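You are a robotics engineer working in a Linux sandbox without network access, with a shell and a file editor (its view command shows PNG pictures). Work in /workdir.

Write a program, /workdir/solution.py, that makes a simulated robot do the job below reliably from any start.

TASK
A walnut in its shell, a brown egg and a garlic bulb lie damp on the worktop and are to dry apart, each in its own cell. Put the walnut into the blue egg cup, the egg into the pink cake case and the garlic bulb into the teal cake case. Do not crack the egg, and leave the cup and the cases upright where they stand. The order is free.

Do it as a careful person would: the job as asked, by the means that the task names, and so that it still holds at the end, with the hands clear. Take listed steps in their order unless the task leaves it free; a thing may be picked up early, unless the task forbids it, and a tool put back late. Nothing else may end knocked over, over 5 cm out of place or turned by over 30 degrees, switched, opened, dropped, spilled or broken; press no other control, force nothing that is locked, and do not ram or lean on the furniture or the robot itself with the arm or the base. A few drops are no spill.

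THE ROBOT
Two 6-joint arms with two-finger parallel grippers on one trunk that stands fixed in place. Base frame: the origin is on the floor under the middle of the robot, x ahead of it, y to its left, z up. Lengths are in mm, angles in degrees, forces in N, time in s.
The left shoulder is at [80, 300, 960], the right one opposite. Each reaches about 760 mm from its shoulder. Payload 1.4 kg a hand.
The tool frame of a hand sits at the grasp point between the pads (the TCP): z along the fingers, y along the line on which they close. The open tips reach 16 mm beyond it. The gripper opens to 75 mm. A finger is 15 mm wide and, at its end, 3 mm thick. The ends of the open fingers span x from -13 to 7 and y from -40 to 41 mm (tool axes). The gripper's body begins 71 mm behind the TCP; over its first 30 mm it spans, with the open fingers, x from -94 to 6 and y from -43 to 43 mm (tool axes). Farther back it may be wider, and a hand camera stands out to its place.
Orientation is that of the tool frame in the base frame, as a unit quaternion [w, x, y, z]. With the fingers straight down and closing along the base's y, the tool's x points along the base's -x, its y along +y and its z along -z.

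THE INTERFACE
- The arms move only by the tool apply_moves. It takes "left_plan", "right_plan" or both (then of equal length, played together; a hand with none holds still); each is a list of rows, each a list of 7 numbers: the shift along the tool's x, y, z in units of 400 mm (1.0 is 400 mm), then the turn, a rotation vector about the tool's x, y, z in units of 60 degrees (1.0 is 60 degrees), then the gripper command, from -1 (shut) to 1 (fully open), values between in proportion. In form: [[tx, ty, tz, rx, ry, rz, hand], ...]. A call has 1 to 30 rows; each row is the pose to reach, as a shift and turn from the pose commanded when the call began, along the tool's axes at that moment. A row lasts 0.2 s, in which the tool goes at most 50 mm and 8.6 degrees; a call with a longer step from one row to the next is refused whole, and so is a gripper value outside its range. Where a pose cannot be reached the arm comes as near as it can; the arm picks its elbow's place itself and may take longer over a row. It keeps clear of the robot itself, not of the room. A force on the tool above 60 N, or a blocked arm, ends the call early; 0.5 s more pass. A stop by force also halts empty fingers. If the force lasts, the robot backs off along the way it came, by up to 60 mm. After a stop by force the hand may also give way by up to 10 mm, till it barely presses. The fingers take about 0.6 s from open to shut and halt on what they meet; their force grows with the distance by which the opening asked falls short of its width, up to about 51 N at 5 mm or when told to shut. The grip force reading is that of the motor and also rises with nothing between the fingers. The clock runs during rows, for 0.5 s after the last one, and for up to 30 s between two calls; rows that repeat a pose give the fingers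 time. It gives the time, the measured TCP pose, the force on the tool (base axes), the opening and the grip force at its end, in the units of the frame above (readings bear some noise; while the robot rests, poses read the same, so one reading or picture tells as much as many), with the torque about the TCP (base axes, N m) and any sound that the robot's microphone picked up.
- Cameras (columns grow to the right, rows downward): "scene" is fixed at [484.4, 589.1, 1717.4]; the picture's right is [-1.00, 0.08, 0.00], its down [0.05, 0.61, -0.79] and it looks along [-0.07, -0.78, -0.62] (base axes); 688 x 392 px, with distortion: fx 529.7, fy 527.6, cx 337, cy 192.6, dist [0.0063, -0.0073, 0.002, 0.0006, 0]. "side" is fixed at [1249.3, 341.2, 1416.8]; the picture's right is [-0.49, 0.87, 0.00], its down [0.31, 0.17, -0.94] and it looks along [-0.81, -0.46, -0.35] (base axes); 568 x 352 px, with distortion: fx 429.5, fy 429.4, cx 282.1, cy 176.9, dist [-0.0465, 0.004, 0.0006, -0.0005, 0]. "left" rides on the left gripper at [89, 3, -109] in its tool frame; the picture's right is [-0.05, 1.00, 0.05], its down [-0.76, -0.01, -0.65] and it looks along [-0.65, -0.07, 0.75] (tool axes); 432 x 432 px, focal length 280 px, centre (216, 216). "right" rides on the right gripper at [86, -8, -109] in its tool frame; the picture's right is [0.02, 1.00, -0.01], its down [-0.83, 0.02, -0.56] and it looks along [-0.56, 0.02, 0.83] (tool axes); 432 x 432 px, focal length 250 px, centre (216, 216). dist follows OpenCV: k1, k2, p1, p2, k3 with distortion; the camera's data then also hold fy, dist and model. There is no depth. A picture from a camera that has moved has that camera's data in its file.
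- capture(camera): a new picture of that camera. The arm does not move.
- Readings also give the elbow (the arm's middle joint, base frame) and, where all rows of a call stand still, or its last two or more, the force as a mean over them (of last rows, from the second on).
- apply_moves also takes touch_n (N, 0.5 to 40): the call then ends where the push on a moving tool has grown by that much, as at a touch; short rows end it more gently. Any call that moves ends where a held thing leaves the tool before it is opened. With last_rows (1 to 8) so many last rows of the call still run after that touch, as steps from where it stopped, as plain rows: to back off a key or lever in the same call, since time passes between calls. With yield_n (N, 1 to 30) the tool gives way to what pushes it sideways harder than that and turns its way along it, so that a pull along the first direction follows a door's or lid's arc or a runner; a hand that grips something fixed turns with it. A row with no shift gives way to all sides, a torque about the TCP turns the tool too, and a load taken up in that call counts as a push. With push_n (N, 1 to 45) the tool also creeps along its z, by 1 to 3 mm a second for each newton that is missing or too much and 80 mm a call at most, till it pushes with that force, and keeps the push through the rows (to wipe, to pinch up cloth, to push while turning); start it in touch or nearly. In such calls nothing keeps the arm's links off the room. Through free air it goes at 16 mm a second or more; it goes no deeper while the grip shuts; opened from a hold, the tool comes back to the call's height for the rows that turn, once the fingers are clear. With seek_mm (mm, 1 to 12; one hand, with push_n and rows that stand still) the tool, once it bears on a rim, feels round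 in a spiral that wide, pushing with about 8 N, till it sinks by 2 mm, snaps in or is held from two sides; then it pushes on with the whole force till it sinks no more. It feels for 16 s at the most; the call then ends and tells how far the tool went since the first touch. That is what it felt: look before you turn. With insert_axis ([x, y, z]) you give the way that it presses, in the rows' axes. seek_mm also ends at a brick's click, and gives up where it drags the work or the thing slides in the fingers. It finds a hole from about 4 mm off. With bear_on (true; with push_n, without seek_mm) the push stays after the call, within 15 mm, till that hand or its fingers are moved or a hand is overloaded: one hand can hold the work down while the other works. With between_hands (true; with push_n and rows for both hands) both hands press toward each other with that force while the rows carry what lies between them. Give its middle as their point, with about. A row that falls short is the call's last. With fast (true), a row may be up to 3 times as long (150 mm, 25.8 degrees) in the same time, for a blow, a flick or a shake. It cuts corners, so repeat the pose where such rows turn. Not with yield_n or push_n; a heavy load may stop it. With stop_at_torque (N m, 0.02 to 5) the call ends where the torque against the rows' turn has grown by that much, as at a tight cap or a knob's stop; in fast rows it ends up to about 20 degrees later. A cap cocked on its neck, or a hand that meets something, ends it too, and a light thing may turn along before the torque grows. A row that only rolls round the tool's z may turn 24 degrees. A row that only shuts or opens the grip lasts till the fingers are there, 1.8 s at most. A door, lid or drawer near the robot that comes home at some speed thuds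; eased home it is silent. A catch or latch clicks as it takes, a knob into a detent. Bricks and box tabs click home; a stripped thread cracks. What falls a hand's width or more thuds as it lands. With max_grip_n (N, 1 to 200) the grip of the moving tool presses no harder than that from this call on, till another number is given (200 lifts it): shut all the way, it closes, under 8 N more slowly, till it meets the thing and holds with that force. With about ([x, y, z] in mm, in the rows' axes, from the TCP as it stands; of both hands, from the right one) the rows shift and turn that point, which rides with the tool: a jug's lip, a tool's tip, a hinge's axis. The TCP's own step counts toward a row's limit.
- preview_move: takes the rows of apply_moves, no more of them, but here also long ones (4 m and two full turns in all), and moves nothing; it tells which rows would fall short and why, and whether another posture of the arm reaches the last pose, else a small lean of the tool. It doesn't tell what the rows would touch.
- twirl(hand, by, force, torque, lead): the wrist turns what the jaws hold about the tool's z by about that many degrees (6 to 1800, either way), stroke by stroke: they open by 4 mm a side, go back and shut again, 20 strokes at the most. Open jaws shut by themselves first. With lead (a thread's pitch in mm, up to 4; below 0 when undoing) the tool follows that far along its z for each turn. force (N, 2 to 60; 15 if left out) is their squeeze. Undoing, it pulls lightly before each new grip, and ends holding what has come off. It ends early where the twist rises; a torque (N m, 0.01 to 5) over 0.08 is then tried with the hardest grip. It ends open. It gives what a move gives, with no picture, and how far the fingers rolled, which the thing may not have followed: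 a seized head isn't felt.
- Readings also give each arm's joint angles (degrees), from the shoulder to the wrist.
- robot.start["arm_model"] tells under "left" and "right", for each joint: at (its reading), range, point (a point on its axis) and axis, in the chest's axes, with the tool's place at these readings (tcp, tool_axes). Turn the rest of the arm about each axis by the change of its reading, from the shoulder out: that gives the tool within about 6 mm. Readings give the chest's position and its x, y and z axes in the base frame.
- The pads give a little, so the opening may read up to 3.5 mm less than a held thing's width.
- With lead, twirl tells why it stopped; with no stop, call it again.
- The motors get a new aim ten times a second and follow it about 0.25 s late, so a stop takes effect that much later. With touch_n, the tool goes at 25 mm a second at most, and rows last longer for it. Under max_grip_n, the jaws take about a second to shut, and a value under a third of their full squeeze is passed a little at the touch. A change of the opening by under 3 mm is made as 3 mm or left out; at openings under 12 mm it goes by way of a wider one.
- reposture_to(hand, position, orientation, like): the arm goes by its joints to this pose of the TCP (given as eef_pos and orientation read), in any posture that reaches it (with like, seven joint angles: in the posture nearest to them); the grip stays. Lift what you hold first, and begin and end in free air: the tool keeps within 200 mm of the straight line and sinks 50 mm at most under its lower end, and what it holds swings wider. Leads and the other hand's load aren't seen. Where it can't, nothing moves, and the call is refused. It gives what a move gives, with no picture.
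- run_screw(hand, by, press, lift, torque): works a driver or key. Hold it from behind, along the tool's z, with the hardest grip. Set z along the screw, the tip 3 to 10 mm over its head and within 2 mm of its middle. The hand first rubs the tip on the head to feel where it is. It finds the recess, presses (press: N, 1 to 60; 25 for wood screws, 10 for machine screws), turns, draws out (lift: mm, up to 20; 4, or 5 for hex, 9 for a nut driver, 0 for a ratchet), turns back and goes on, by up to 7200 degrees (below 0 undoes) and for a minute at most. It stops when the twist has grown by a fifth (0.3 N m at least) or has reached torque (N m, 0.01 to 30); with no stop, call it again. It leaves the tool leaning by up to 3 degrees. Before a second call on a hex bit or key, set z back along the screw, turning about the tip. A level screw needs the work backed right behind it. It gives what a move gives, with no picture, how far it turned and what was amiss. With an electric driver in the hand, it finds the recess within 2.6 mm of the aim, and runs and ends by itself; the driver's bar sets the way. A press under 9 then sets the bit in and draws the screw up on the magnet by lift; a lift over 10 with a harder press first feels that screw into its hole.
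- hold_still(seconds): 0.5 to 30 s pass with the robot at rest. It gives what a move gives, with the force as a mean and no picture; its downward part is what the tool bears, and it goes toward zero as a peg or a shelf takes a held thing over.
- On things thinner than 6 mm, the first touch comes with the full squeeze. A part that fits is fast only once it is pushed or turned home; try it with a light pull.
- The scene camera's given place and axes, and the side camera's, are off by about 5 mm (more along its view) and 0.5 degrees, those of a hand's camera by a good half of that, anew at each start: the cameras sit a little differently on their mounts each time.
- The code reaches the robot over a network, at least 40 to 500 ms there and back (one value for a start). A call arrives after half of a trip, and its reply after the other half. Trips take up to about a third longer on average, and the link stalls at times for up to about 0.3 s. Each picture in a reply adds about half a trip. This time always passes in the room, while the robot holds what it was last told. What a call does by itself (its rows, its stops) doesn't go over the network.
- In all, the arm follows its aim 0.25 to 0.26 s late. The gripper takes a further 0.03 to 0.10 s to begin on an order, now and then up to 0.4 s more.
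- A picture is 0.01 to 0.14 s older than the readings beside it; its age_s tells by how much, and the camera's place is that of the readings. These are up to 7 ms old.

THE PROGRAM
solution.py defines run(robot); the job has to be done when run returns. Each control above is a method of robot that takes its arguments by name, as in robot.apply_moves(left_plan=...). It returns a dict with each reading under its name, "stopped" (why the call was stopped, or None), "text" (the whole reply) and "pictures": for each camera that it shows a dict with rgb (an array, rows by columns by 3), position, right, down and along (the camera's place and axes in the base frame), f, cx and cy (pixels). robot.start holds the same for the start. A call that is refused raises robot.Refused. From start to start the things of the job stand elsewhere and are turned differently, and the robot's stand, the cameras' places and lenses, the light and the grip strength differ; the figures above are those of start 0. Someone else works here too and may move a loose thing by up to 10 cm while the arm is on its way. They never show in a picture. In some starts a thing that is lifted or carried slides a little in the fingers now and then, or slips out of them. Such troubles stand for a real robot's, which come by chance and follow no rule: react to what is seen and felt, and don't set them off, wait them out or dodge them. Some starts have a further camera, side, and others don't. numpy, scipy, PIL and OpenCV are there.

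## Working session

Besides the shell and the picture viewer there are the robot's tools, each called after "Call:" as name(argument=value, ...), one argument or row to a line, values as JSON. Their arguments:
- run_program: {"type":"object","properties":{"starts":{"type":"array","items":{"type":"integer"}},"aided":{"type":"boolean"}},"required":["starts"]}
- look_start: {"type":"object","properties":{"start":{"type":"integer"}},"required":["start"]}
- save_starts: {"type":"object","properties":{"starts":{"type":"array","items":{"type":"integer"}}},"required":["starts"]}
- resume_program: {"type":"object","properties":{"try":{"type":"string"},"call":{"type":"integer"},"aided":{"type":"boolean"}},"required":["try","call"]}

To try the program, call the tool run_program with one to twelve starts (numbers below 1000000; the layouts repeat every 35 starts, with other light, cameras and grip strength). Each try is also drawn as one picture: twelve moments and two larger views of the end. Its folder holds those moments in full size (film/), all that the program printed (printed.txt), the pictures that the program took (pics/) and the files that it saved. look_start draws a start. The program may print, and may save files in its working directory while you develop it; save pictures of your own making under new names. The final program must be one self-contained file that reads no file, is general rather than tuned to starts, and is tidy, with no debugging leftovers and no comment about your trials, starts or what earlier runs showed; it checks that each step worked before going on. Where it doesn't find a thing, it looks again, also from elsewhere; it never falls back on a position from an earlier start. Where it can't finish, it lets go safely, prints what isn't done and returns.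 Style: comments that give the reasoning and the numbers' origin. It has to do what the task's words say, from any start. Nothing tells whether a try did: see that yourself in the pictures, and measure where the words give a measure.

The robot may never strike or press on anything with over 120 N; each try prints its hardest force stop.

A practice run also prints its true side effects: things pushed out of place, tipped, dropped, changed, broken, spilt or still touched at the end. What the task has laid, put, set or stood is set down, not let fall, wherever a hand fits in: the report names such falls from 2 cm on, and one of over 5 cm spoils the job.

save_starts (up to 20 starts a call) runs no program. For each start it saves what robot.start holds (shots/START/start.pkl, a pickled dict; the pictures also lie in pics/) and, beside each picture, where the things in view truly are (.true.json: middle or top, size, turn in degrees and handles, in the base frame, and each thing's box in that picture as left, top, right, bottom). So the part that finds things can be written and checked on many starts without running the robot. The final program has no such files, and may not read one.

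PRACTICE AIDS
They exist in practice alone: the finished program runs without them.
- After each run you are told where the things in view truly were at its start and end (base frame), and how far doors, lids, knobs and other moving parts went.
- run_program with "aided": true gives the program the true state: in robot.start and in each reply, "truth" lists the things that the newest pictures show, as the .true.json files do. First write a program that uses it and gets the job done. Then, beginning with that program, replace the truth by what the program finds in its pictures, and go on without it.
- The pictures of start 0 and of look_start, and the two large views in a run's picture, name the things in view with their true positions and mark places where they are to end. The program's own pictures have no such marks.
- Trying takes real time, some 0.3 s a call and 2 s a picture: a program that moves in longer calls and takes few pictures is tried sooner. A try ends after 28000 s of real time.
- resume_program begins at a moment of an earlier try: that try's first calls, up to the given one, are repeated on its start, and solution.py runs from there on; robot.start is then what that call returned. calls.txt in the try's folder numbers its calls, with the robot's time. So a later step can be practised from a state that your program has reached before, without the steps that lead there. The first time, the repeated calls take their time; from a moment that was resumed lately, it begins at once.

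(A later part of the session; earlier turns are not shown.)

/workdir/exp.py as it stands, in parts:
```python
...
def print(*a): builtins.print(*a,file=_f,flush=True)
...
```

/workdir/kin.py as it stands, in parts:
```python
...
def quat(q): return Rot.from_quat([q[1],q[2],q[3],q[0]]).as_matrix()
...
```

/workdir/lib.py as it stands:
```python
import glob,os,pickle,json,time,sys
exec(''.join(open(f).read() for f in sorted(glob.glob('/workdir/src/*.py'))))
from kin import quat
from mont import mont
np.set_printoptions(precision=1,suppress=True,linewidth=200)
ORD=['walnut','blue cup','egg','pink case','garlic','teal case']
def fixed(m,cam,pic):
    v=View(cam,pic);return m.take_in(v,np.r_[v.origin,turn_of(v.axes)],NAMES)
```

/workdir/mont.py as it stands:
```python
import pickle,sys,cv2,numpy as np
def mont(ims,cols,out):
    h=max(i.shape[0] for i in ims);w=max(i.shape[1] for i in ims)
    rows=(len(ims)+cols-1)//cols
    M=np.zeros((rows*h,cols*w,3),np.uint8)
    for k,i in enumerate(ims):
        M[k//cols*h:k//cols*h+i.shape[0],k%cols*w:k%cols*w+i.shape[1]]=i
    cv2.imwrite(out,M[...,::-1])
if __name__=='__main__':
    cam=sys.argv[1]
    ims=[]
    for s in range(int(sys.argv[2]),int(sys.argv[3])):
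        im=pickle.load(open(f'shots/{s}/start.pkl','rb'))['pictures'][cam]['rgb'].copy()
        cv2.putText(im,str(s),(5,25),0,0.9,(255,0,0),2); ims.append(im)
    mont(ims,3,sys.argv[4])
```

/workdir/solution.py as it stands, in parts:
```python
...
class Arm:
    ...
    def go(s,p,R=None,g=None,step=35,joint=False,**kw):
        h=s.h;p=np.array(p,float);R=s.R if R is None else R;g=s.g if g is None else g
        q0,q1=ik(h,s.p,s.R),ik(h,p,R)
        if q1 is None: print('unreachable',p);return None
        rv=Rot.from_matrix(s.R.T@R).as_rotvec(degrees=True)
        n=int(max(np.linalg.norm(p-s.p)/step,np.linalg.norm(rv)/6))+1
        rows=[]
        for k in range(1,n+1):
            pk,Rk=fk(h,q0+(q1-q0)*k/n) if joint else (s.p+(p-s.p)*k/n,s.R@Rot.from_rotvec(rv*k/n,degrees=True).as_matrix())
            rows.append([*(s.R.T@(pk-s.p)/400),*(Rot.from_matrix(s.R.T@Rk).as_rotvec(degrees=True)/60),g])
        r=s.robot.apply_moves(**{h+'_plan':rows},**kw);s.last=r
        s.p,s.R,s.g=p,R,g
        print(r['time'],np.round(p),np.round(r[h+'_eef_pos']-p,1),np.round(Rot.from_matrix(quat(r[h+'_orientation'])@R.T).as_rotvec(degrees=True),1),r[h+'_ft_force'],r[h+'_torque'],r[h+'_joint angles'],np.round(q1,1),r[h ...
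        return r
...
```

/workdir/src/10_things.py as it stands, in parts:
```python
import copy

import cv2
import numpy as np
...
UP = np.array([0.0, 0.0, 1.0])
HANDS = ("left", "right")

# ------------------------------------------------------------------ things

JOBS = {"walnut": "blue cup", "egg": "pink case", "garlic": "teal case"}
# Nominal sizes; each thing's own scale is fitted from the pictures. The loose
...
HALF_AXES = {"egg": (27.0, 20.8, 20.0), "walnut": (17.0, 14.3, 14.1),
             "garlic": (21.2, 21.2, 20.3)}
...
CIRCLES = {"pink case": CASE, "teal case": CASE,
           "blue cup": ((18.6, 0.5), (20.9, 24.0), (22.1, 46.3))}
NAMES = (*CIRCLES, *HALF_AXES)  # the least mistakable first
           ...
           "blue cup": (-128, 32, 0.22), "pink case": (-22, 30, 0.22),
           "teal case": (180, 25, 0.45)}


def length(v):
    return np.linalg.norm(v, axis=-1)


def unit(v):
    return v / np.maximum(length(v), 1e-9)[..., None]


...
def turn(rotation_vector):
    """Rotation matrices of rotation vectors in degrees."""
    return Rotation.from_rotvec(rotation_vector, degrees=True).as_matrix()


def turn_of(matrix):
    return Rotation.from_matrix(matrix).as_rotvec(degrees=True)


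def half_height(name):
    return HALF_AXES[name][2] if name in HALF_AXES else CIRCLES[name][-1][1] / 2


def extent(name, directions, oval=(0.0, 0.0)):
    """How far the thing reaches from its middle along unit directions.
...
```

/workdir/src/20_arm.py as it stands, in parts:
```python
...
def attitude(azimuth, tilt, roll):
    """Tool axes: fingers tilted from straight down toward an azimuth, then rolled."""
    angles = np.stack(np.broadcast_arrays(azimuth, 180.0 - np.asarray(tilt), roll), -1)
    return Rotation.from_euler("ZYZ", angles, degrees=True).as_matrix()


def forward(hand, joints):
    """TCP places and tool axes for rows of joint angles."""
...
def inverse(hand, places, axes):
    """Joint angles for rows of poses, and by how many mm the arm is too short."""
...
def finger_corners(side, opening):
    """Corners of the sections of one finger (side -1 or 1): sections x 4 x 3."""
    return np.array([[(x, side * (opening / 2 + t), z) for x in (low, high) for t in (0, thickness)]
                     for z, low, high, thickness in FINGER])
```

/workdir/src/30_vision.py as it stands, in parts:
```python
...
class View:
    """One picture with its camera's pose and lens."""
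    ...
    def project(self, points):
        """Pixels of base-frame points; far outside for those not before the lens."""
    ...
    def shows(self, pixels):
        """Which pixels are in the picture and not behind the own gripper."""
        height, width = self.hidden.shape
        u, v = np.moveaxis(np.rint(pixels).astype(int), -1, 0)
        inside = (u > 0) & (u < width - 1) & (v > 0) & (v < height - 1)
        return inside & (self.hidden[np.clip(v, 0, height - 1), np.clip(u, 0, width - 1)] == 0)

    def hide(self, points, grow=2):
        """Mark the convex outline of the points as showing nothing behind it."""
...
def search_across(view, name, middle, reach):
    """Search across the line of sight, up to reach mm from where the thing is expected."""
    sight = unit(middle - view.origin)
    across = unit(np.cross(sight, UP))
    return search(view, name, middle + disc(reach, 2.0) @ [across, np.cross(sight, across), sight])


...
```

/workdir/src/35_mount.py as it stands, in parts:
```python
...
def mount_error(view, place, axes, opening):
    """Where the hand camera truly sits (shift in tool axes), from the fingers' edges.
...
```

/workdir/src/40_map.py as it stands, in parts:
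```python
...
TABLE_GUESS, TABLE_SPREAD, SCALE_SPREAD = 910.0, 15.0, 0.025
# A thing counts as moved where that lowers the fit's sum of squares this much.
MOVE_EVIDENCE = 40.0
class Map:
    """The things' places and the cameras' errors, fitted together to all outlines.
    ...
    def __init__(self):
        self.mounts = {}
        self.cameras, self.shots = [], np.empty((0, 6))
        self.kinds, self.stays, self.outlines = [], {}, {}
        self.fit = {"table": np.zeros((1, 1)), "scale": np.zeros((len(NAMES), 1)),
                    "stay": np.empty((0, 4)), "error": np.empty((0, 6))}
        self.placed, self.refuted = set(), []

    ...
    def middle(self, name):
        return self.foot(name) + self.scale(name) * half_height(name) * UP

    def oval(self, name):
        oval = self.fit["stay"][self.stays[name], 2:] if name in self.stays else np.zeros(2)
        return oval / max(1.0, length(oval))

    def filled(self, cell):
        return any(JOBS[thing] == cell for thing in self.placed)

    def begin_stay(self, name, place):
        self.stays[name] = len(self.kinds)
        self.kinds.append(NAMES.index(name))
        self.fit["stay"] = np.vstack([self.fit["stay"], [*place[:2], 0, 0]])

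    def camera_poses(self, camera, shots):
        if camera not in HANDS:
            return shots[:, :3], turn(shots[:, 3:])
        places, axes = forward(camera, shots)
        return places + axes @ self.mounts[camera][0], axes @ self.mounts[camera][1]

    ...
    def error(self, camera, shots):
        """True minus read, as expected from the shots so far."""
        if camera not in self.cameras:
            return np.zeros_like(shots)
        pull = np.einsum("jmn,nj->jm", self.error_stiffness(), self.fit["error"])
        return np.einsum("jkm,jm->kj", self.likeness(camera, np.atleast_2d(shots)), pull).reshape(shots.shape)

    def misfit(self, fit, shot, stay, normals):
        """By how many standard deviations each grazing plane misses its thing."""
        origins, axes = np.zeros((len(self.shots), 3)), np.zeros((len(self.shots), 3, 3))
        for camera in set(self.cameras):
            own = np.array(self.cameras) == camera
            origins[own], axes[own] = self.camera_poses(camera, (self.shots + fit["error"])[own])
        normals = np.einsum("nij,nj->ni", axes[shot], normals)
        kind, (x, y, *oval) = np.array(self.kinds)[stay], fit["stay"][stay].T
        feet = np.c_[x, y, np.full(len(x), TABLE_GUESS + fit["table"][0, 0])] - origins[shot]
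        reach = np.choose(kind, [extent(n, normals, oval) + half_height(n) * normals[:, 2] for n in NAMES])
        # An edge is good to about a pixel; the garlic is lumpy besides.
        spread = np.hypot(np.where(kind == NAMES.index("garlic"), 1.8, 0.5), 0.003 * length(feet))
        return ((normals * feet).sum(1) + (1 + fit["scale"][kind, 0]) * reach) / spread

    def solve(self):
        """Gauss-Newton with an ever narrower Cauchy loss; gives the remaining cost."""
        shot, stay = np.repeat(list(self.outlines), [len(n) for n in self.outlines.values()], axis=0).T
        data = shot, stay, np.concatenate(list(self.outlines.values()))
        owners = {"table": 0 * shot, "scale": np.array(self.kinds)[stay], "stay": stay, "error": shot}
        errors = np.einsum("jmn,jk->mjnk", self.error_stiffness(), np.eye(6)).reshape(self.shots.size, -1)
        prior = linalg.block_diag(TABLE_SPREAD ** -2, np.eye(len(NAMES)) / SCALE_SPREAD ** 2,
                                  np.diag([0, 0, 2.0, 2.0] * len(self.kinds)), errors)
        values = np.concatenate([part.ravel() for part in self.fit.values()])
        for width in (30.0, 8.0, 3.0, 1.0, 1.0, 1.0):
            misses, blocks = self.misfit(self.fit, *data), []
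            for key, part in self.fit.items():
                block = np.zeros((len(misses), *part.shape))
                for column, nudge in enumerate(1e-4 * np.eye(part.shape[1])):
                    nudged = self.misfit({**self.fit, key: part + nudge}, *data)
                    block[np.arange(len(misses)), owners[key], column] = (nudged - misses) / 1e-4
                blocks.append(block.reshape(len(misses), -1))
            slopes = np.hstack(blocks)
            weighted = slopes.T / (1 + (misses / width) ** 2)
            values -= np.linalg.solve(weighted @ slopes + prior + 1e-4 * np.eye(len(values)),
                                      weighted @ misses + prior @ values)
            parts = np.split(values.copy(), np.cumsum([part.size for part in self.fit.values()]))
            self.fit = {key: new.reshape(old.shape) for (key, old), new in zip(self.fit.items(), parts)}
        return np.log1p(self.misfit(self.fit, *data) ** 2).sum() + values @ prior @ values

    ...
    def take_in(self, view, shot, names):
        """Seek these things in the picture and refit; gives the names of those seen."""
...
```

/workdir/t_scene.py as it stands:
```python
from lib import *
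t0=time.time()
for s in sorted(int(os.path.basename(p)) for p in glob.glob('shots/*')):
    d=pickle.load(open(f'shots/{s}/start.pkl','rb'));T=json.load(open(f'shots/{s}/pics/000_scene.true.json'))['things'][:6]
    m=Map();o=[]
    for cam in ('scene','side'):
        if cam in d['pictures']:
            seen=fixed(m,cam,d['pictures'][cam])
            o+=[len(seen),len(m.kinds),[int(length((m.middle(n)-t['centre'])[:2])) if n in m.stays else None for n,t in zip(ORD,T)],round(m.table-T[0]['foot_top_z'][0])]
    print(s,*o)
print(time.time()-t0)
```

View /workdir/v/a.png

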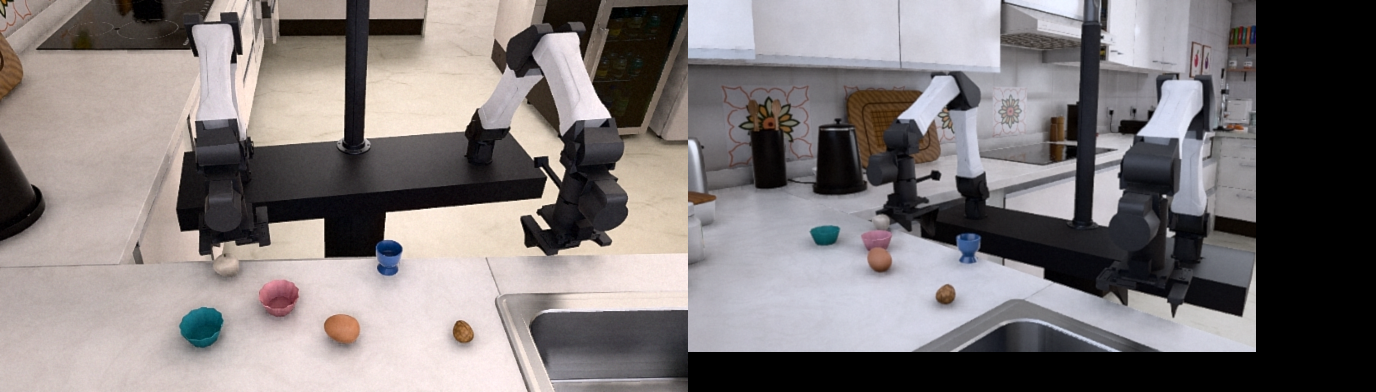

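```bash
cd /workdir && python - <<'E'
p='src/40_map.py';s=open(p).read()
s=s.replace('''self.fit = {"table": np.zeros((1, 1)), "scale": np.zeros((len(NAMES), 1)),
                    "stay": np.empty((0, 4)), "error": np.empty((0, 6))}''','''self.fit = {"table": np.zeros((1, 1)), "scale": np.zeros((len(NAMES), 1)),
                    "blur": np.zeros((len(CAMERAS), 1)), "stay": np.empty((0, 4)),
                    "error": np.empty((0, 6))}''')
s=s.replace('def misfit(self, fit, shot, stay, normals):','def misfit(self, fit, owners, normals):')
s=s.replace('''        normals = np.einsum("nij,nj->ni", axes[shot], normals)
        kind, (x, y, *oval) = np.array(self.kinds)[stay], fit["stay"][stay].T
        feet = np.c_[x, y, np.full(len(x), TABLE_GUESS + fit["table"][0, 0])] - origins[shot]
''','''        kind, shot = owners["scale"], owners["error"]
        (table,), (scale,), (blur,), (x, y, *oval), _ = (fit[key][owners[key]].T for key in fit)
        normals = np.einsum("nij,nj->ni", axes[shot], normals)
        feet = np.c_[x, y, TABLE_GUESS + table] - origins[shot]
''')
s=s.replace('''return ((normals * feet).sum(1) + (1 + fit["scale"][kind, 0]) * reach) / spread''','''return ((normals * feet).sum(1) + (1 + scale) * reach + blur * length(feet)) / spread''')
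s=s.replace('''        data = shot, stay, np.concatenate(list(self.outlines.values()))
        owners = {"table": 0 * shot, "scale": np.array(self.kinds)[stay], "stay": stay, "error": shot}
''','''        owners = {"table": 0 * shot, "scale": np.array(self.kinds)[stay], "stay": stay, "error": shot,
                  "blur": np.array([CAMERAS.index(camera) for camera in self.cameras])[shot]}
        data = owners, np.concatenate(list(self.outlines.values()))
''')
s=s.replace('''/ SCALE_SPREAD ** 2,
''','''/ SCALE_SPREAD ** 2,
                                  np.eye(len(CAMERAS)) / BLUR_SPREAD ** 2,
''')
s=s.replace('''# A thing counts as moved''','''BLUR_SPREAD = 0.0015  # radians, half a pixel: blur shifts all edges of a camera alike
# A thing counts as moved''')
open(p,'w').write(s)
p='src/10_things.py';s=open(p).read()
s=s.replace('HANDS = ("left", "right")\n','HANDS = ("left", "right")\nCAMERAS = ("scene", "side", *HANDS)\n');open(p,'w').write(s)
E
cat > t_replay.py <<'E'
from lib import *
import lib
END={0:[632,-26,928],35:[632,-153,928],8:[462,83,928],17:[574,340,923]}
def hide_gripper(v,p,R,w=75,grow=2):
    for sd in(-1,1):
        c=finger_corners(sd,w)@R.T+p
        for k in range(len(c)-1): v.hide(c[k:k+2],grow)
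    v.hide(np.array([(x,y,z) for x in(-94,9) for y in(-50,50) for z in(-64,-100)])@R.T+p,grow)
for s in map(int,sys.argv[1:]):
    st,L=pickle.load(open(f'runs/005_start{s}/log.pkl','rb'));T=st['truth'][:6];m=Map();t0=time.time()
    fixed(m,'scene',st['pictures']['scene']);ME={h:[] for h in HANDS}
    for e in L:
        h=e['h'];v=View(h,e['pic']);p=np.array(e['read'][h+'_eef_pos']);R=quat(e['read'][h+'_orientation'])
        er=mount_error(v,p,R,75)
        if er is not None: ME[h].append(er)
        v.origin+=R@(np.median(ME[h],0) if ME[h] else np.zeros(3));hide_gripper(v,p,R)
        m.mounts[h]=((v.origin-p)@R,R.T@v.axes);q=inverse(h,p,R)[0][0];k=len(m.kinds)
        pe=forward(h,q+m.error(h,q))[0][0]-p
        seen=m.take_in(v,q,[n for n in NAMES if length(m.middle(n)-v.origin)<380])
        print(s,h[0],''.join(n[0] if n in seen else '.' for n in ORD),np.array([length((m.middle(n)-(END[s] if n=='walnut' and s in END else t['centre']))[:2]) for n,t in zip(ORD,T)]),round(m.table-T[0]['foot_top_z'][0],1),m.fit['error'][-1],pe,forward(h,q+m.fit['error'][-1])[0][0]-p-pe,[NAMES[i] for i in m.kinds[k:]] or '')
    print(time.time()-t0,m.fit['scale'].T*100,m.fit['blur'].T*1000,[(np.degrees(np.arctan2(*m.oval(n)[::-1])/2).round()%180,length(m.oval(n)).round(2),t['yaw']%180) for n,t in zip(ORD,T) if n in('egg','walnut')])
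E
export OMP_NUM_THREADS=1; python t_scene.py | cut -c1-60 | awk 'NR%4==2' & python t_replay.py 8 23; wait
```

```text
8 l wb.... [56.4  5.2  4.7  4.7  5.8  4.9] 0.2 [ 0.8  0.4  0.3  0.3 -0.6  0.1] [0. 0. 0.] [ 1.   7.1 -3.7] 
8 l ...... [56.4  5.2  4.7  4.7  5.8  4.9] 0.2 [ 0.8  0.4  0.3  0.3 -0.6  0.1] [-0.1  7.6 -3.9] [ 0.   0.2 -0.1] 
8 l .b.... [56.   4.7  4.1  4.3  5.   4.5] -0.4 [ 0.6  0.6  0.3  0.3 -0.4 -0.1] [ 2.   7.3 -3.9] [-0.6 -1.7 -1.5] 
8 l w..p.. [15.3  6.5  6.4  6.3  7.7  6.5] -0.2 [ 0.4  0.4  0.2  0.8 -0.5 -0.3] [ 0.6  6.1 -5.6] [-2.6 -0.7  1.6] ['walnut']
8 l w..... [5.3 6.5 6.5 6.4 7.8 6.7] 0.3 [ 0.4  0.4  0.2  0.7 -0.4 -0.3] [-2.3  5.2 -4. ] [ 0.4 -0.1 -0.3] ['walnut']
8 l wb.... [ 6.   8.3  8.4  8.1 10.   8.7] -0.1 [ 0.6  0.3  0.2  1.2 -0.8 -0.6] [ 0.2  6.3 -4.1] [-1.3  2.  -0.2] 
8 l w..p.. [ 6.1  8.3  8.6  8.3 10.3  8.8] -0.7 [ 0.4  0.3  0.1  1.5 -0.5 -0.8] [-2.8  6.7 -4.6] [-1.1 -0.2  0.4] 
8 l w..p.. [5.1 6.8 7.  6.9 8.8 7. ] -1.9 [ 0.3  0.5  0.1  1.5 -0.9 -1.3] [-1.5  7.2 -5. ] [-0.7 -0.1 -0.5] 
8 l wbep.. [4.1 5.9 5.7 5.8 7.5 5.5] -2.5 [ 0.2  0.5  0.3  1.2 -0.8 -1.3] [-3.   6.9 -5.8] [-0.1 -1.4 -1.2] 
8 l .b.p.. [5.1 7.1 7.3 7.1 9.3 7.5] -1.8 [ 0.2  0.4  0.3  1.4 -0.7 -1.2] [-3.5  5.2 -7.4] [-0.4  0.7  0.3] 
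8 r ..e.g. [ 6.1  8.1  8.4  8.5 10.2  9.1] 0.7 [ 0.3  1.   1.1  1.3 -0.3 -1.3] [0. 0. 0.] [ -7.6  -0.6 -10.5] 
8 r w..p.. [5.2 7.2 6.3 7.3 8.5 7.7] -0.1 [-0.6  1.1  0.8  1.6 -0.8 -0.7] [ -8.2  -1.9 -10.9] [ 1.6 -3.9  0.9] 
8 r ...pg. [5.2 7.3 6.7 7.8 8.1 8.9] -1.2 [-0.3  1.   0.7  2.3 -0.9 -0.3] [ -8.4  -1.6 -10.4] [-2.6  0.4  1.7] 
8 r .be.g. [5.  6.9 6.6 7.5 7.9 8.5] -1.2 [-0.6  0.9  0.6  2.6 -0.7 -0.3] [-10.4  -5.   -9.2] [-0.9 -0.6  0.7] 
8 r .be.g. [4.4 6.2 5.8 6.8 7.1 7.6] -2.5 [-0.7  1.1  0.7  2.6 -0.7 -0.5] [-11.4  -6.2  -8.5] [-0.3 -0.8 -1.9] 
8 r ...p.. [4.6 6.3 6.  7.  7.3 8. ] -2.4 [-0.8  1.3  0.6  2.5 -0.7 -0.5] [ -8.1  -6.5 -10.1] [-0.2 -1.2 -0.3] 
8 r .be... [4.8 6.5 6.6 7.3 7.6 9.3] -3.3 [-1.   1.2  0.3  3.3 -0.5 -0.6] [ -7.1 -11.1 -10.4] [-1.  -1.9  0.9] 
8 r w.e.g. [4.8 6.5 6.6 7.2 7.6 9.5] -3.8 [-0.8  1.4  0.3  3.  -0.8 -0.6] [-11.3  -7.7 -10.6] [ 0.5 -0.  -0.2] 
8 r w.ep.. [5.1 6.7 6.7 7.4 7.7 9.6] -3.1 [-1.2  1.2  0.4  3.3 -0.8 -0.8] [-10.6 -11.6 -11.4] [ 0.2 -1.4  0. ] 
8 r w.ep.. [ 5.7  7.4  7.5  8.2  8.6 10.3] -1.9 [-1.3  1.6 -0.5  4.8 -1.1 -0.5] [-11.1 -13.1 -11.5] [-2.4 -1.9  0.7] 
8 r ...pg. [ 5.8  7.6  7.7  8.4  8.8 10.6] -1.8 [-0.5  1.9 -0.8  3.8 -0.9 -0.3] [-12.   -0.8  -6.1] [0.7 0.1 0.1] 
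8 r .b.p.. [ 5.7  7.5  7.5  8.2  8.5 10.2] -1.8 [-0.8  1.7 -0.8  3.9 -1.  -0.4] [-11.6  -4.3  -6.3] [-0.1 -0.1  0.7] 
8 r ..ep.. [ 6.   7.7  7.8  8.6  9.  11. ] -1.9 [-0.5  1.7 -0.8  3.9 -1.1 -0.4] [-12.    1.2  -6.4] [-0.6  0.2  0.4] 
8 r ..epg. [ 6.5  8.3  8.7  9.3 10.  11.9] -1.1 [-0.6  1.6 -0.9  4.1 -1.1 -0.2] [-13.9  -2.8  -6. ] [0.2 1.1 1. ] 
8 r ..e.g. [ 6.4  8.2  8.6  9.2  9.7 11.7] -1.1 [-0.7  1.6 -0.7  4.2 -1.1 -0.2] [-15.1  -2.5  -5.5] [-0.   0.3 -0.3] 
8 r .....t [ 6.1  7.8  7.9  8.6  8.9 10. ] -1.0 [-1.   1.6 -0.5  4.9 -1.3 -0.3] [-14.3  -1.3 -16.3] [-2.2 -2.4 -1.9] 
8 r .....t [ 6.4  8.1  8.4  9.   9.4 10.5] -1.7 [-1.5  1.7 -0.6  5.2 -1.1 -0.3] [-17.3  -7.8 -20.8] [-0.2 -3.6 -1.1] 
8 r .....t [ 6.4  8.   8.3  8.9  9.2 10.4] -1.7 [-1.2  1.8 -0.6  4.9 -1.2 -0.3] [-17.6  -3.  -20.1] [-0.2 -1.  -2.2] 
8 r .....t [ 7.3  9.1  9.4 10.  10.5 11.7] -0.6 [-1.2  1.7 -0.9  5.1 -1.3 -0.3] [-17.1  -8.6 -26.3] [0.8 1.5 3.5] 
8 r .....t [ 7.6  9.5  9.8 10.4 10.9 12.4] -0.0 [-1.3  1.7 -0.8  5.2 -1.1 -0. ] [-17.3  -8.5 -24.8] [-0.3  0.2 -0.5] 
4.432942867279053 [[ 1.2 -3.2  2.7  0.2  3.2  2.7]] [[ 0.1  0.   0.7 -1. ]] [(np.float64(121.0), np.float64(0.93), 127.0), (np.float64(169.0), np.float64(1.0), 172.0)]
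23 l wb.... [15.4 15.2 15.9 12.   6.8 10.9] 3.7 [-0.3 -0.2 -0.  -0.   2.4  1. ] [ 0. -0. -0.] [-4.  -7.9  2.4] 
23 l w..... [13.7 13.8 14.2 10.8  6.2  9.6] 2.1 [-0.5 -0.1  0.1  0.2  2.2  1.3] [-3.1 -8.4  3. ] [-1.4 -0.7 -2.3] 
23 l w..p.. [3.8 2.9 6.6 3.3 4.  7.1] 1.0 [-0.   0.1  0.   0.3  0.8  2.2] [-5.2 -6.9  1.1] [ 3.7  6.8 -2.9] 
23 l w.e... [3.7 2.7 6.7 3.3 5.1 7.8] 1.5 [-0.2 -0.1  0.   0.4  0.6  2. ] [-2.1 -1.3 -1.4] [-0.2  0.1  0.8] 
23 l w.e... [ 8.7  6.9 12.5  7.4  8.9 13.7] 5.1 [-0.4 -0.5 -0.2  1.1  0.6  1.9] [-2.4 -1.5 -0.8] [-3.  -1.6  3.9] 
23 l wb.... [ 8.7  6.9 12.7  7.3  9.3 14. ] 4.9 [-0.1 -0.5 -0.2  1.   0.6  1.8] [-5.4  1.5  4.4] [ 1.2 -0.  -0.9] 
23 l w..... [ 8.7  6.9 12.8  7.3  9.5 14.2] 5.4 [-0.2 -0.6 -0.2  1.2  0.8  2. ] [-4.4 -0.1  3.8] [-0.9 -0.4  0.8] 
23 l ...p.. [ 8.8  7.1 12.9  7.4  9.3 14.1] 5.0 [-0.1 -0.4 -0.2  1.1  0.6  1.9] [-4.3  2.4  3.3] [ 0.2 -0.1 -0.2] 
23 l .b.... [ 8.4  6.6 12.1  7.1  9.1 13.6] 4.4 [-0.3 -0.3 -0.2  1.1  0.6  1.9] [-4.5  0.6  3.7] [-0.8 -1.1 -1.1] 
23 l .b.... [ 7.8  6.1 11.5  6.5  8.1 12.5] 2.9 [-0.4 -0.2 -0.   0.9  0.6  1.8] [-4.9 -0.6  2.4] [-0.  -0.6 -1.6] 
23 r ..e... [ 6.4  4.8  8.6  5.6  8.1 10.9] 3.1 [-0.3  0.6  1.1  3.8  0.1  0. ] [ 0. -0.  0.] [-12.1  -6.1 -24.8] 
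23 r ..e... [ 6.6  5.   8.4  6.   8.5 11.1] 3.3 [-0.6  0.8  1.2  3.7 -0.4  0.3] [-11.   -7.8 -26.4] [ 1.  -2.1 -2.4] 
23 r ..e... [ 6.7  5.1  9.5  5.6  7.8 11.3] 2.6 [0.  0.3 0.9 4.3 0.7 0.3] [-10.8  -5.7 -26.2] [-1.3  3.3  2.5] 
23 r ..e... [5.7 4.1 7.5 4.9 7.2 9.7] 1.6 [-0.1  0.4  1.1  4.3  0.9 -0.2] [-11.2  -5.  -28.2] [ 0.1 -1.2 -0.7] 
23 r ...p.. [5.5 4.1 7.1 4.8 6.7 9.2] 0.7 [-0.6  0.6  0.5  3.4  1.   0.4] [-17.7 -10.4  -6.7] [ 6.  -1.9 -0.1] 
23 r w..... [4.8 3.5 6.5 3.7 5.  7.7] -0.7 [-1.   0.9  0.6  3.6  1.   1.5] [-10.6 -14.   -7.9] [ 0.7 -2.2 -1.9] 
23 r .b.... [5.7 4.4 8.  4.6 5.5 8.8] -0.7 [-1.2  0.7  0.2  3.9  0.   1.7] [-13.7 -11.7  -8.6] [-0.9  0.   2. ] 
23 r .b.p.. [6.  4.8 8.3 4.5 4.4 8. ] -1.9 [-1.1  1.   0.3  4.5  0.   2.8] [-13.4 -14.6  -9. ] [-2.3  1.  -1.1] 
23 r .b.p.. [6.2 5.  8.8 4.7 4.3 8. ] -2.7 [-1.1  1.   0.3  4.9 -0.1  2.8] [-16.6 -13.8 -10.6] [-1.2 -0.8 -0.1] 
23 r ....g. [6.7 5.6 9.5 5.5 6.8 9.3] -3.0 [-0.4  1.1 -0.   4.  -0.7  2.2] [-18.5  -0.4  -4.1] [ 3.7  5.5 -0.1] 
23 r ...... [6.7 5.6 9.5 5.5 6.8 9.3] -3.0 [-0.4  1.1 -0.   4.  -0.7  2.2] [-16.4  -0.3  -5. ] [0.8 2.7 0.2] 
23 r ....g. [6.9 5.7 9.7 5.6 7.2 9.8] -2.8 [-0.5  1.1 -0.1  4.  -0.8  2.2] [-15.6   7.2  -5. ] [ 1.3 -0.2  0.5] 
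23 r ....g. [6.8 5.5 9.6 5.6 7.5 9.9] -2.8 [-0.5  1.1  0.1  4.2 -0.5  2.7] [-16.8   2.9  -5. ] [-0.2  1.4 -0.1] 
23 r ....g. [ 7.4  6.  10.5  6.2  8.2 10.8] -2.5 [-0.5  1.   0.1  4.4 -0.5  2.7] [-18.    3.7  -5.2] [-0.7  0.4  0.5] 
23 r .....t [6.9 5.7 9.9 5.8 7.6 8.9] -3.6 [-1.   1.3  0.5  5.2 -0.2  2.5] [-16.   -3.6 -25.3] [-1.1 -2.5 -1.9] 
23 r .....t [6.8 5.6 9.7 5.8 7.9 9.6] -2.9 [-0.9  1.3  0.5  5.1 -0.3  2.5] [-15.8 -10.1 -30.9] [ 0.5  1.7 -0. ] 
23 r .....t [ 7.5  6.1 10.8  6.5  8.8 10.8] -2.7 [-0.8  1.3  0.5  5.4 -0.4  2.9] [-15.9  -4.5 -29.3] [-0.6  2.2 -0.4] 
23 r .....t [6.6 5.4 9.7 5.8 8.2 9.6] -3.8 [-1.   1.3  0.5  5.3 -0.2  3.2] [-15.7  -6.3 -32.8] [ 0.3 -1.1 -0.1] 
23 r .....t [4.5 3.6 6.9 3.7 6.  5.9] -4.8 [-1.   1.9 -0.7  6.4 -0.3  3. ] [-13.9  -8.8 -35. ] [-0.9  0.3 -0. ] 
3.1115994453430176 [[-0.9 -4.2  0.9 -1.4 -0.3  1.3]] [[-0.7  0.  -1.9 -0.8]] [(np.float64(161.0), np.float64(1.0), 160.0), (np.float64(79.0), np.float64(0.76), 89.0)]
1 6 6 [3, 4, 2, 5, 5, 7] -8 6 6 [10, 10, 9, 11, 12, 15] -11
5 6 6 [11, 10, 8, 10, 9, 8] -6 6 6 [5, 3, 3, 4, 7, 3] -4
9 6 6 [5, 5, 7, 5, 7, 9] 1 6 6 [4, 1, 3, 1, 1, 0] 4
13 6 6 [10, 10, 11, 15, 11, 14] 2 6 6 [6, 6, 7, 8, 6, 7] -2
17 6 6 [12, 11, 10, 11, 11, 10] -1 6 6 [11, 9, 9, 9, 9, 8] -
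21 6 6 [11, 11, 10, 12, 14, 12] 3 6 6 [12, 11, 11, 13, 15, 1
25 6 6 [19, 22, 17, 18, 12, 10] 11 6 6 [1, 2, 3, 2, 4, 2] 0
29 6 6 [11, 9, 11, 10, 10, 10] 3 6 6 [4, 5, 6, 4, 4, 4] -1
33 6 6 [7, 11, 8, 13, 7, 3] -11 5 6 [4, 4, 5, 7, 8, 5] -6
37 6 6 [5, 7, 4, 5, 2, 4] -1 6 6 [0, 2, 0, 2, 2, 1] -4
```

```bash
cd /workdir && cat > t1.py <<'E'
from lib import *
ims=[]
def box(x,y,z): 
    P=np.array([(a,b,c) for a in x for b in y for c in z],float);return [(P[i],P[j]) for i in range(8) for j in range(i) if bin(i^j).count('1')==1]
C=[]
for s in range(40):
    d=pickle.load(open(f'shots/{s}/start.pkl','rb'));T=json.load(open(f'shots/{s}/pics/000_scene.true.json'))['things'][:6]
    for cam in('scene','side'):
      v=View(cam,d['pictures'][cam])
      for h in HANDS:
        p=np.array(d[h+'_eef_pos']);R=quat(d[h+'_orientation'])
        if v.shows(v.project(p+np.array([[0,0,0],[60,60,150],[60,-60,150]]))).all(): C.append((length(p-v.origin)/v.lens[0,0],s,cam,h))
for _,s,cam,h in sorted(C)[:12]:
    d=pickle.load(open(f'shots/{s}/start.pkl','rb'));v=View(cam,d['pictures'][cam]);p=np.array(d[h+'_eef_pos']);R=quat(d[h+'_orientation'])
    z=3;im=cv2.resize((255*(d['pictures'][cam]['rgb']/255)**.55).astype(np.uint8),None,fx=z,fy=z,interpolation=cv2.INTER_CUBIC)
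    c=(np.array(d['pictures'][h]['position'])-p)@R
    for a,b in box((-94,6),(-43,43),(-71,-101))+[(c,WRIST+[0,0,30]),(WRIST,WRIST*[1,1,0]),(np.array([0,37,16]),np.array([0,-37,16]))]:
        u=(v.project(p+np.array([a,b])@R.T)*z).astype(int);cv2.line(im,tuple(u[0]),tuple(u[1]),(255,0,0),1,cv2.LINE_AA)
    u=v.project(p+R@[-10,0,-90])*z
    ims.append(cv2.getRectSubPix(im,(480,480),tuple(u)))
mont(ims,4,'v/a.png')
E
python t1.py
```

```text
(no output)
```

View /workdir/v/a.png

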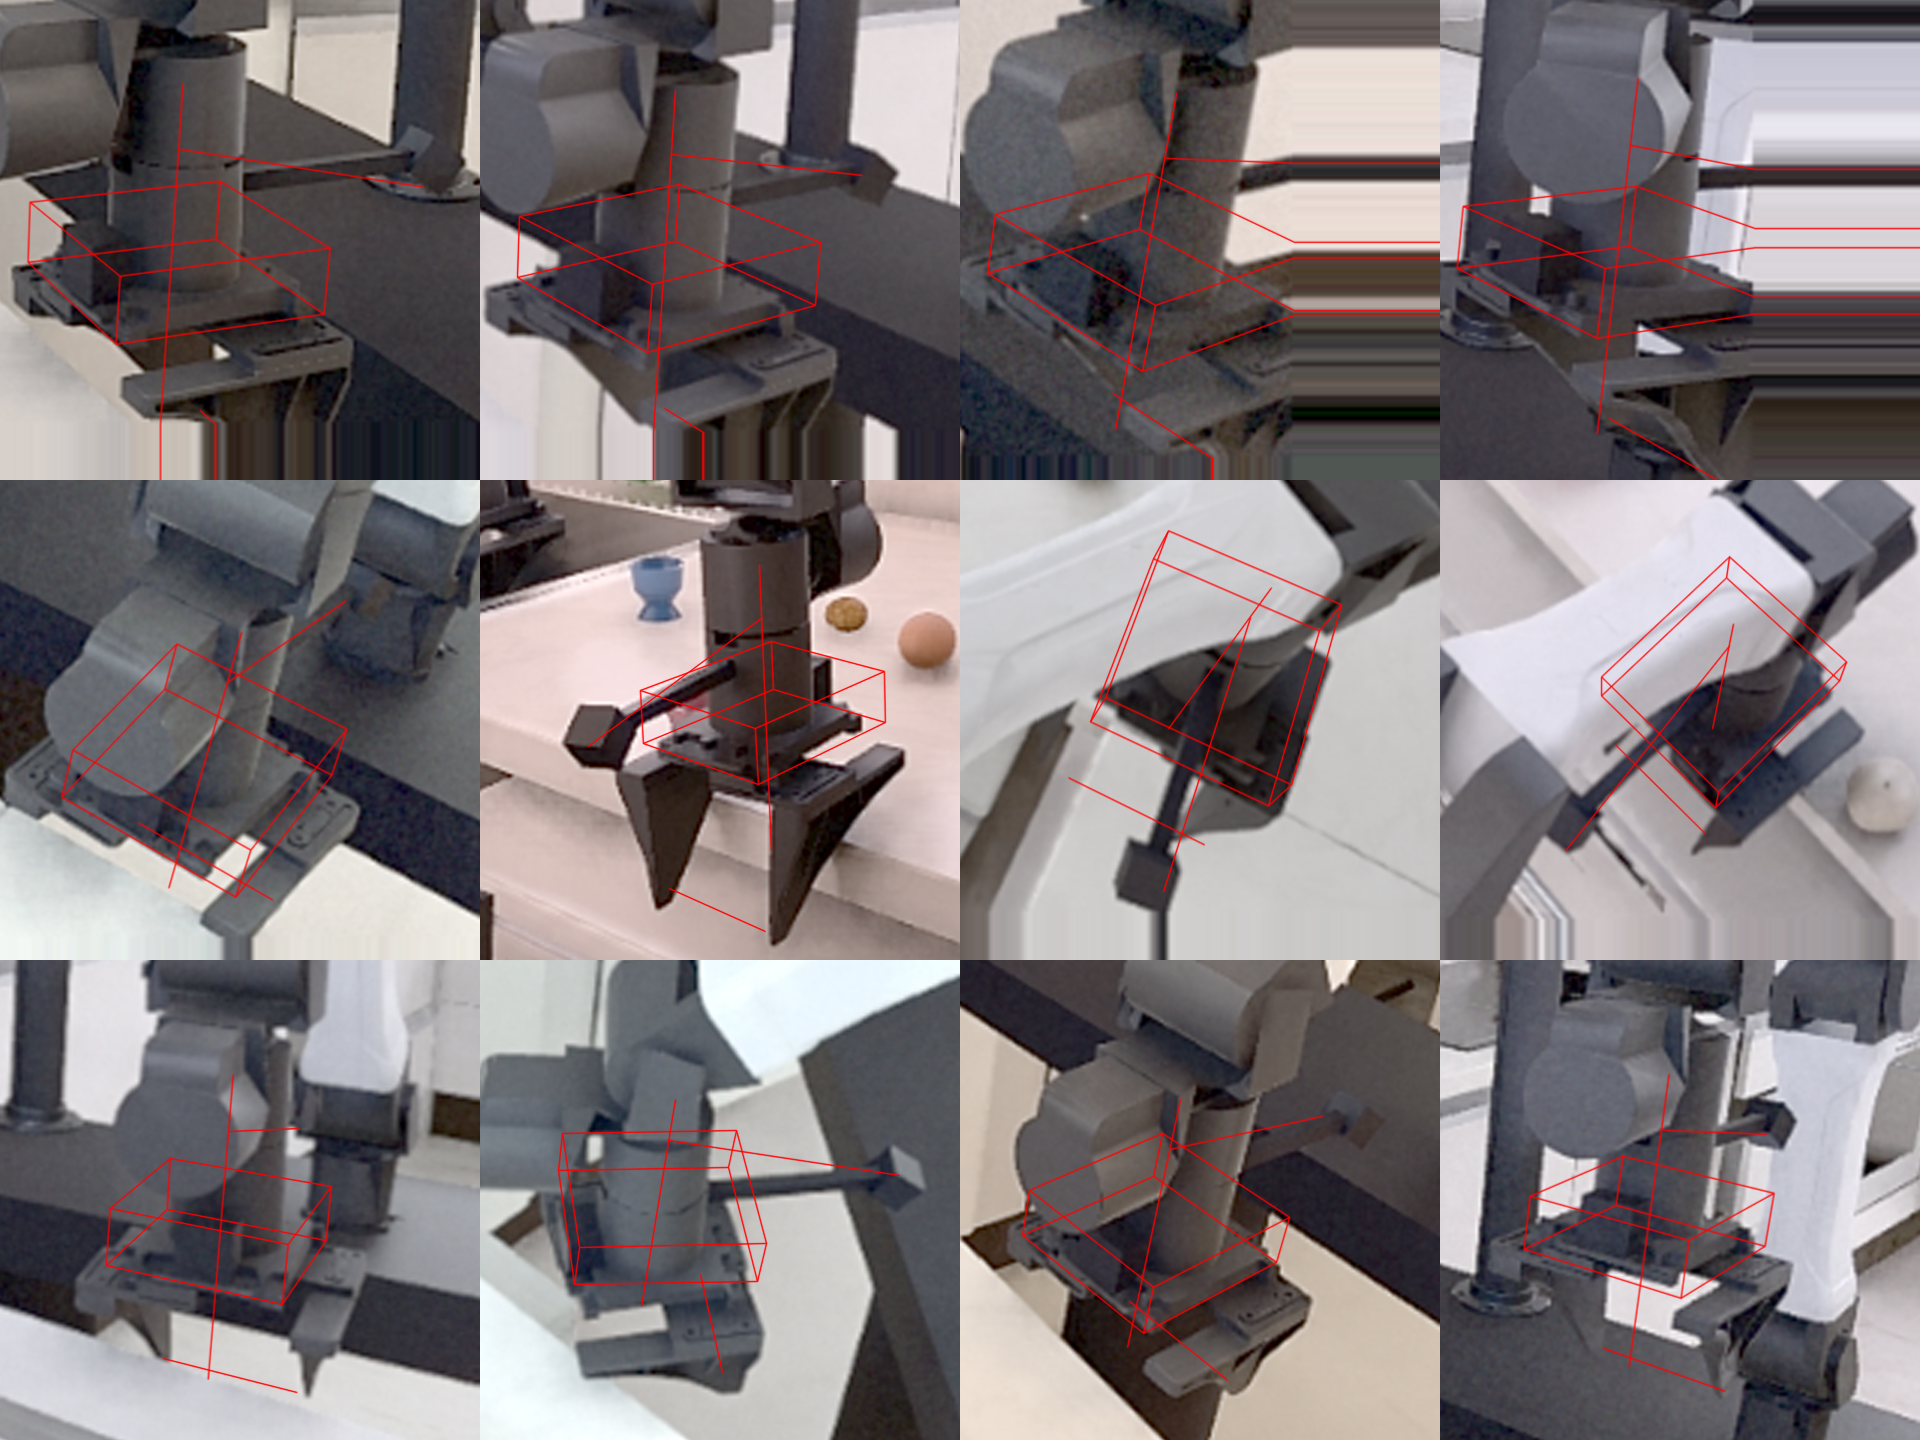

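```bash
cd /workdir && cat > src/50_plan.py <<'E'
# ------------------------------------------------------------------ planning

# Bounds of the azimuth (from straight outward), tilt and roll. Leaning outward
# keeps the hand's body on the robot's side, away from what stands at the wall.
ATTITUDES = [(-60, 60), (5, 85), (-115, 115)]
READY = 55.0  # the open tips clear the egg's top from this far out
LIFT = 22.0  # things are carried low, so that a slip is no fall
WALL = 2.2  # thickness of a cell's wall, pleats included
FLOOR = {"blue cup": 22.0, "pink case": 1.5, "teal case": 1.5}
RANDOM = np.random.default_rng(0)


class Setback(Exception):
    """A step did not work out; the message says what was seen or felt."""


def minimise(cost, bounds, start=None, count=1500):
    """Random search of a box, then ever closer round the best choices."""
    low, high = np.transpose(bounds)
    choices = RANDOM.uniform(low, high, (count, len(low))) if start is None else start[None]
    for spread in (0.1, 0.06, 0.03, 0.015, 0.007):
        best = choices[np.argsort(cost(choices))[:8]]
        nudges = RANDOM.normal(size=(count // 6, len(low))) * spread * (high - low)
        choices = np.vstack([best, np.clip(RANDOM.choice(best, len(nudges)) + nudges, low, high)])
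    return choices[np.argmin(cost(choices))]


def lack(value, least):
    return np.maximum(least - value, 0)


def rotate(axes, vectors):
    return (axes @ vectors[..., None])[..., 0]


def way_out(axes):
    """Half up, half back along the fingers, and parallel to the pads."""
    return rotate(axes, unit((axes[..., 2, :] - UP) * [1, 0, 1]))


def hand_spheres(lens, lens_axes):
    """Spheres that cover a hand: centre in the tool frame, radius, side of the finger."""
    corners = finger_corners(1, 0)
    edges = [np.linspace(corners[k], corners[k + 1], count, endpoint=False).reshape(-1, 3)
             for k, count in enumerate((4, 3, 2, 1))]
    finger = [(np.concatenate(edges), 0), (np.linspace((-84, 13, -62), (-3, 13, -62), 5), 15)]
    parts = [(points * [1, side, 1], radius, side) for points, radius in finger for side in (-1, 1)]
    parts += [(np.linspace((x, -34, -78), (x, 34, -78), 4), 12, 0) for x in (-85, -3)]
    parts += [(np.linspace((WRIST[0], 0, -105), WRIST, 3), 33, 0),
              (np.linspace((-5, 0, -110), lens, 5, endpoint=False), 9, 0),
              ([lens - 10 * lens_axes[:, 2]], 16, 0)]
    return np.array([(*point, radius, side) for points, radius, side in parts for point in points])


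@dataclass
class Aim:
    """A hand pose tied to a thing: offset (tool frame) goes to shift from its foot."""
    name: str
    shift: np.ndarray
    axes: np.ndarray
    offset: np.ndarray
    choice: np.ndarray

    def pose(self, world, out=0.0):
        place = world.foot(self.name) + self.shift - rotate(self.axes, self.offset)
        return place + out * way_out(self.axes), self.axes


@dataclass
class Load:
    """A held thing: its middle in the tool frame, and the tool's axes when it was gripped."""
    name: str
    offset: np.ndarray
    axes: np.ndarray
    oval: np.ndarray


class Planner:
    """Chooses one arm's poses and paths. It reckons in true poses, not readings."""

    def __init__(self, world, hand):
        self.world, self.hand = world, hand

    def readings(self, places, axes):
        """The joint readings that give these poses, and how many mm the arm lacks."""
        joints, short = inverse(self.hand, places, axes)
        return joints - self.world.error(self.hand, joints - self.world.error(self.hand, joints)), short

    def strain(self, places, axes):
        """By how many mm and degrees poses are out of range; 2 degrees are kept for friction."""
        joints, short = self.readings(places, axes)
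        return short + (lack(joints, JOINT_LOW + 2) + lack(JOINT_HIGH - 2, joints)).sum(1)

    def spheres(self, places, axes, opening, load=None):
        spheres = hand_spheres(*self.world.mounts[self.hand])
        if load:
            spheres = np.vstack([spheres, [*load.offset, max(HALF_AXES[load.name]), 0]])
        local = spheres[:, :3] + np.multiply.outer(opening, spheres[:, 4:] * [0, 0.5, 0])
        points = places[:, None] + local @ axes.transpose(0, 2, 1)
        # The forearm lies above the line from the wrist to the shoulder.
        wrist = places + axes @ WRIST
        forearm = wrist[:, None] + np.array([[50], [100], [150]]) * unit(PIVOT[self.hand] - wrist)[:, None]
        return np.hstack([points, forearm]), np.append(spheres[:, 3], [33, 33, 33])

    def gaps(self, places, axes, opening, load=None, ignore=None):
        """The hand's least distances from the worktop and from the things on it."""
        world = self.world
        points, radii = self.spheres(places, axes, opening, load)
        x, y, z = np.moveaxis(points - world.table * UP, -1, 0).astype(np.float32, order="C")
        nearest = np.full(z.shape, np.inf, np.float32)
        for name in set(world.stays) - {ignore}:
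            foot, scale = world.foot(name).astype(np.float32), world.scale(name)
            profile = scale * np.array(CIRCLES.get(name) or [(HALF_AXES[name][0], 2 * half_height(name))])
            radius, top = profile[-1].astype(np.float32)
            out = np.sqrt((x - foot[0]) ** 2 + (y - foot[1]) ** 2)
            # What lies in a cell stands up to 16 mm over its rim.
            side, above = out - radius, z - top - 16 * world.filled(name)
            gap = np.where((side > 0) & (above > 0), np.sqrt(side ** 2 + above ** 2), np.maximum(side, above))
            if name in CIRCLES and not world.filled(name):
                over = side < 0
                inward = np.interp(z[over], profile[:, 1], profile[:, 0]) - WALL - out[over]
                gap[over] = np.where(inward > 0, np.hypot(inward, np.maximum(above[over], 0)), above[over])
            nearest = np.minimum(nearest, gap)
        return (z - radii).min(1), (nearest - radii).min(1)

    def aim(self, name, shift, offset, choice):
        x, y, _ = self.world.foot(name) - PIVOT[self.hand]
        azimuth, tilt, roll = choice[..., :3].T
        return Aim(name, shift, attitude(np.degrees(np.arctan2(y, x)) + azimuth, tilt, roll), offset, choice)

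    def outward(self, name):
        return unit((self.world.foot(name) - PIVOT[self.hand]) * [1, 1, 0])

    def awkwardness(self, aim):
        """Small costs for leaving the plain attitude, and for a stretched elbow."""
        bend = self.readings(*aim.pose(self.world))[0][:, 2] - FOREARM_BEND
        return (((aim.choice[:, :3] - [0, 32, 0]) / [30, 25, 70]) ** 2).sum(1) + (lack(bend, 30) / 15) ** 2

    def look(self, name, margin, azimuth=0.0):
        """A steep view of the thing, with the hand margin mm clear of everything."""
        def aim_of(choice):
            return self.aim(name, half_height(name) * UP, choice[..., 3:], choice)

        def cost(choices):
            aim = aim_of(choices)
            pose = aim.pose(self.world)
            sight = rotate(aim.axes, aim.offset - self.world.mounts[self.hand][0])
            return (10 * self.strain(*pose) + lack(np.minimum(*self.gaps(*pose, OPEN)), margin)
                    + self.awkwardness(aim) + ((choices[:, 0] - azimuth) / 10) ** 2 + lack(choices[:, 1], 28)
                    + ((length(sight) - 240) / 40) ** 2 + 8 * unit(sight)[:, 2])

        return aim_of(minimise(cost, ATTITUDES + [(-10, 15), (0, 0), (80, 200)]))

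    def grasp(self, thing, earlier=None):
        """A grip across the thing's short axis, with the pads as upright as reach allows."""
        world = self.world

        def aim_of(choice):
            return self.aim(thing, world.middle(thing) - world.foot(thing), choice[..., 3:], choice)

        def cost(choices):
            aim = aim_of(choices)
            pose, ready = aim.pose(world), aim.pose(world, READY)
            width = world.width(thing, aim.axes[:, :, 1])
            slope = np.degrees(np.arcsin(aim.axes[:, 2, 1]))
            above = self.gaps(*pose, width + 4, ignore=thing)[0]
            beside = np.minimum(*(self.gaps(*at, width + 22, ignore=thing)[1] for at in (pose, ready)))
            return (10 * (self.strain(*pose) + self.strain(*ready)) + 3 * lack(above, 3) + 3 * lack(beside, 6)
                    + self.awkwardness(aim) + (slope / 14) ** 2 + 20 * width / HALF_AXES[thing][1] / 2
                    + (length(aim.offset - GRIP_POINT[thing]) / 2) ** 2)

        bounds = ATTITUDES + [(-5, 4), (0, 0), (2, 11)]
        return aim_of(minimise(cost, bounds, earlier and earlier.choice))

    def release(self, load, cell, width, earlier=None):
        """The lowest pose over the cell's middle at which the fingers can still open."""
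        world = self.world

        def aim_of(choice):
            rest = world.scale(cell) * FLOOR[cell] + world.scale(load.name) * half_height(load.name)
            shift = (rest + choice[..., 3:4]) * UP - choice[..., 4:] * self.outward(cell)
            return self.aim(cell, shift, load.offset, choice)

        def cost(choices):
            aim = aim_of(choices)
            pose, ready = aim.pose(world), aim.pose(world, READY)
            fall, short = choices[:, 3:].T
            gap = np.min([self.gaps(*aim.pose(world, out), width + LET_GO) for out in (0, 12, 35)], axis=(0, 1))
            # A tilted egg reaches lower than a level one.
            deeper = extent(load.name, aim.axes[:, 2] @ load.axes.T, load.oval) - half_height(load.name)
            return (10 * (self.strain(*pose) + self.strain(*ready)) + 5 * lack(gap, 1.2) + lack(fall, deeper + 2)
                    + self.awkwardness(aim) + lack(choices[:, 1], 28) + fall / 2 + (short / 2) ** 2)

        return aim_of(minimise(cost, ATTITUDES + [(2, 45), (0, 10)], earlier and earlier.choice))

    def path(self, start, end, opening, load, margin):
        """Joint waypoints from one reading to another, with a detour where needed."""
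        def room(joints):
            true = joints + self.world.error(self.hand, joints)
            return np.minimum(*self.gaps(*forward(self.hand, true), opening, load))

        # The margin grows from what the two ends have.
        share = np.linspace(0, 1, 25)
        first, last = room(np.array([start, end]))
        wanted = np.min([first - 1 + 60 * share, last - 1 + 60 * (1 - share), np.full(25, margin)], axis=0)
        blend = np.array([np.interp(share, (0, 0.25, 0.75, 1), knot) for knot in np.eye(4)]).T

        def waypoints(choices):
            points = np.tile(start + np.outer((0, 0.15, 0.85, 1), end - start), (len(choices), 1, 1))
            points[:, 1:3, :4] += choices.reshape(-1, 2, 4)
            return np.clip(points, JOINT_LOW, JOINT_HIGH)

        def crowding(choices):
            return lack(room((blend @ waypoints(choices)).reshape(-1, 6)).reshape(-1, 25), wanted)

        def cost(choices):
            return crowding(choices).sum(1) + length(choices * ([1, 1, 0.6, 0.3] * 2))

        choice = np.zeros(8)
        if crowding(choice[None]).max() > 0:
            for _ in range(3):
                choice = minimise(cost, [(-25, 25), (-50, 50), (-70, 70), (-60, 60)] * 2, choice, 500)
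                if crowding(choice[None]).max() < 3:
                    break
        return waypoints(choice[None])[0, 1:]


E
cat > src/60_move.py <<'E'
# -------------------------------------------------------------------- moving

class Arm:
    """Moves one arm, works its gripper and looks through its camera."""

    def __init__(self, robot, world, hand):
        self.robot, self.world, self.hand = robot, world, hand
        self.plan = Planner(world, hand)
        self.note(robot.start)
        self.command, self.home_swing = self.joints, self.joints[0]
        self.opening, self.load = OPEN, None
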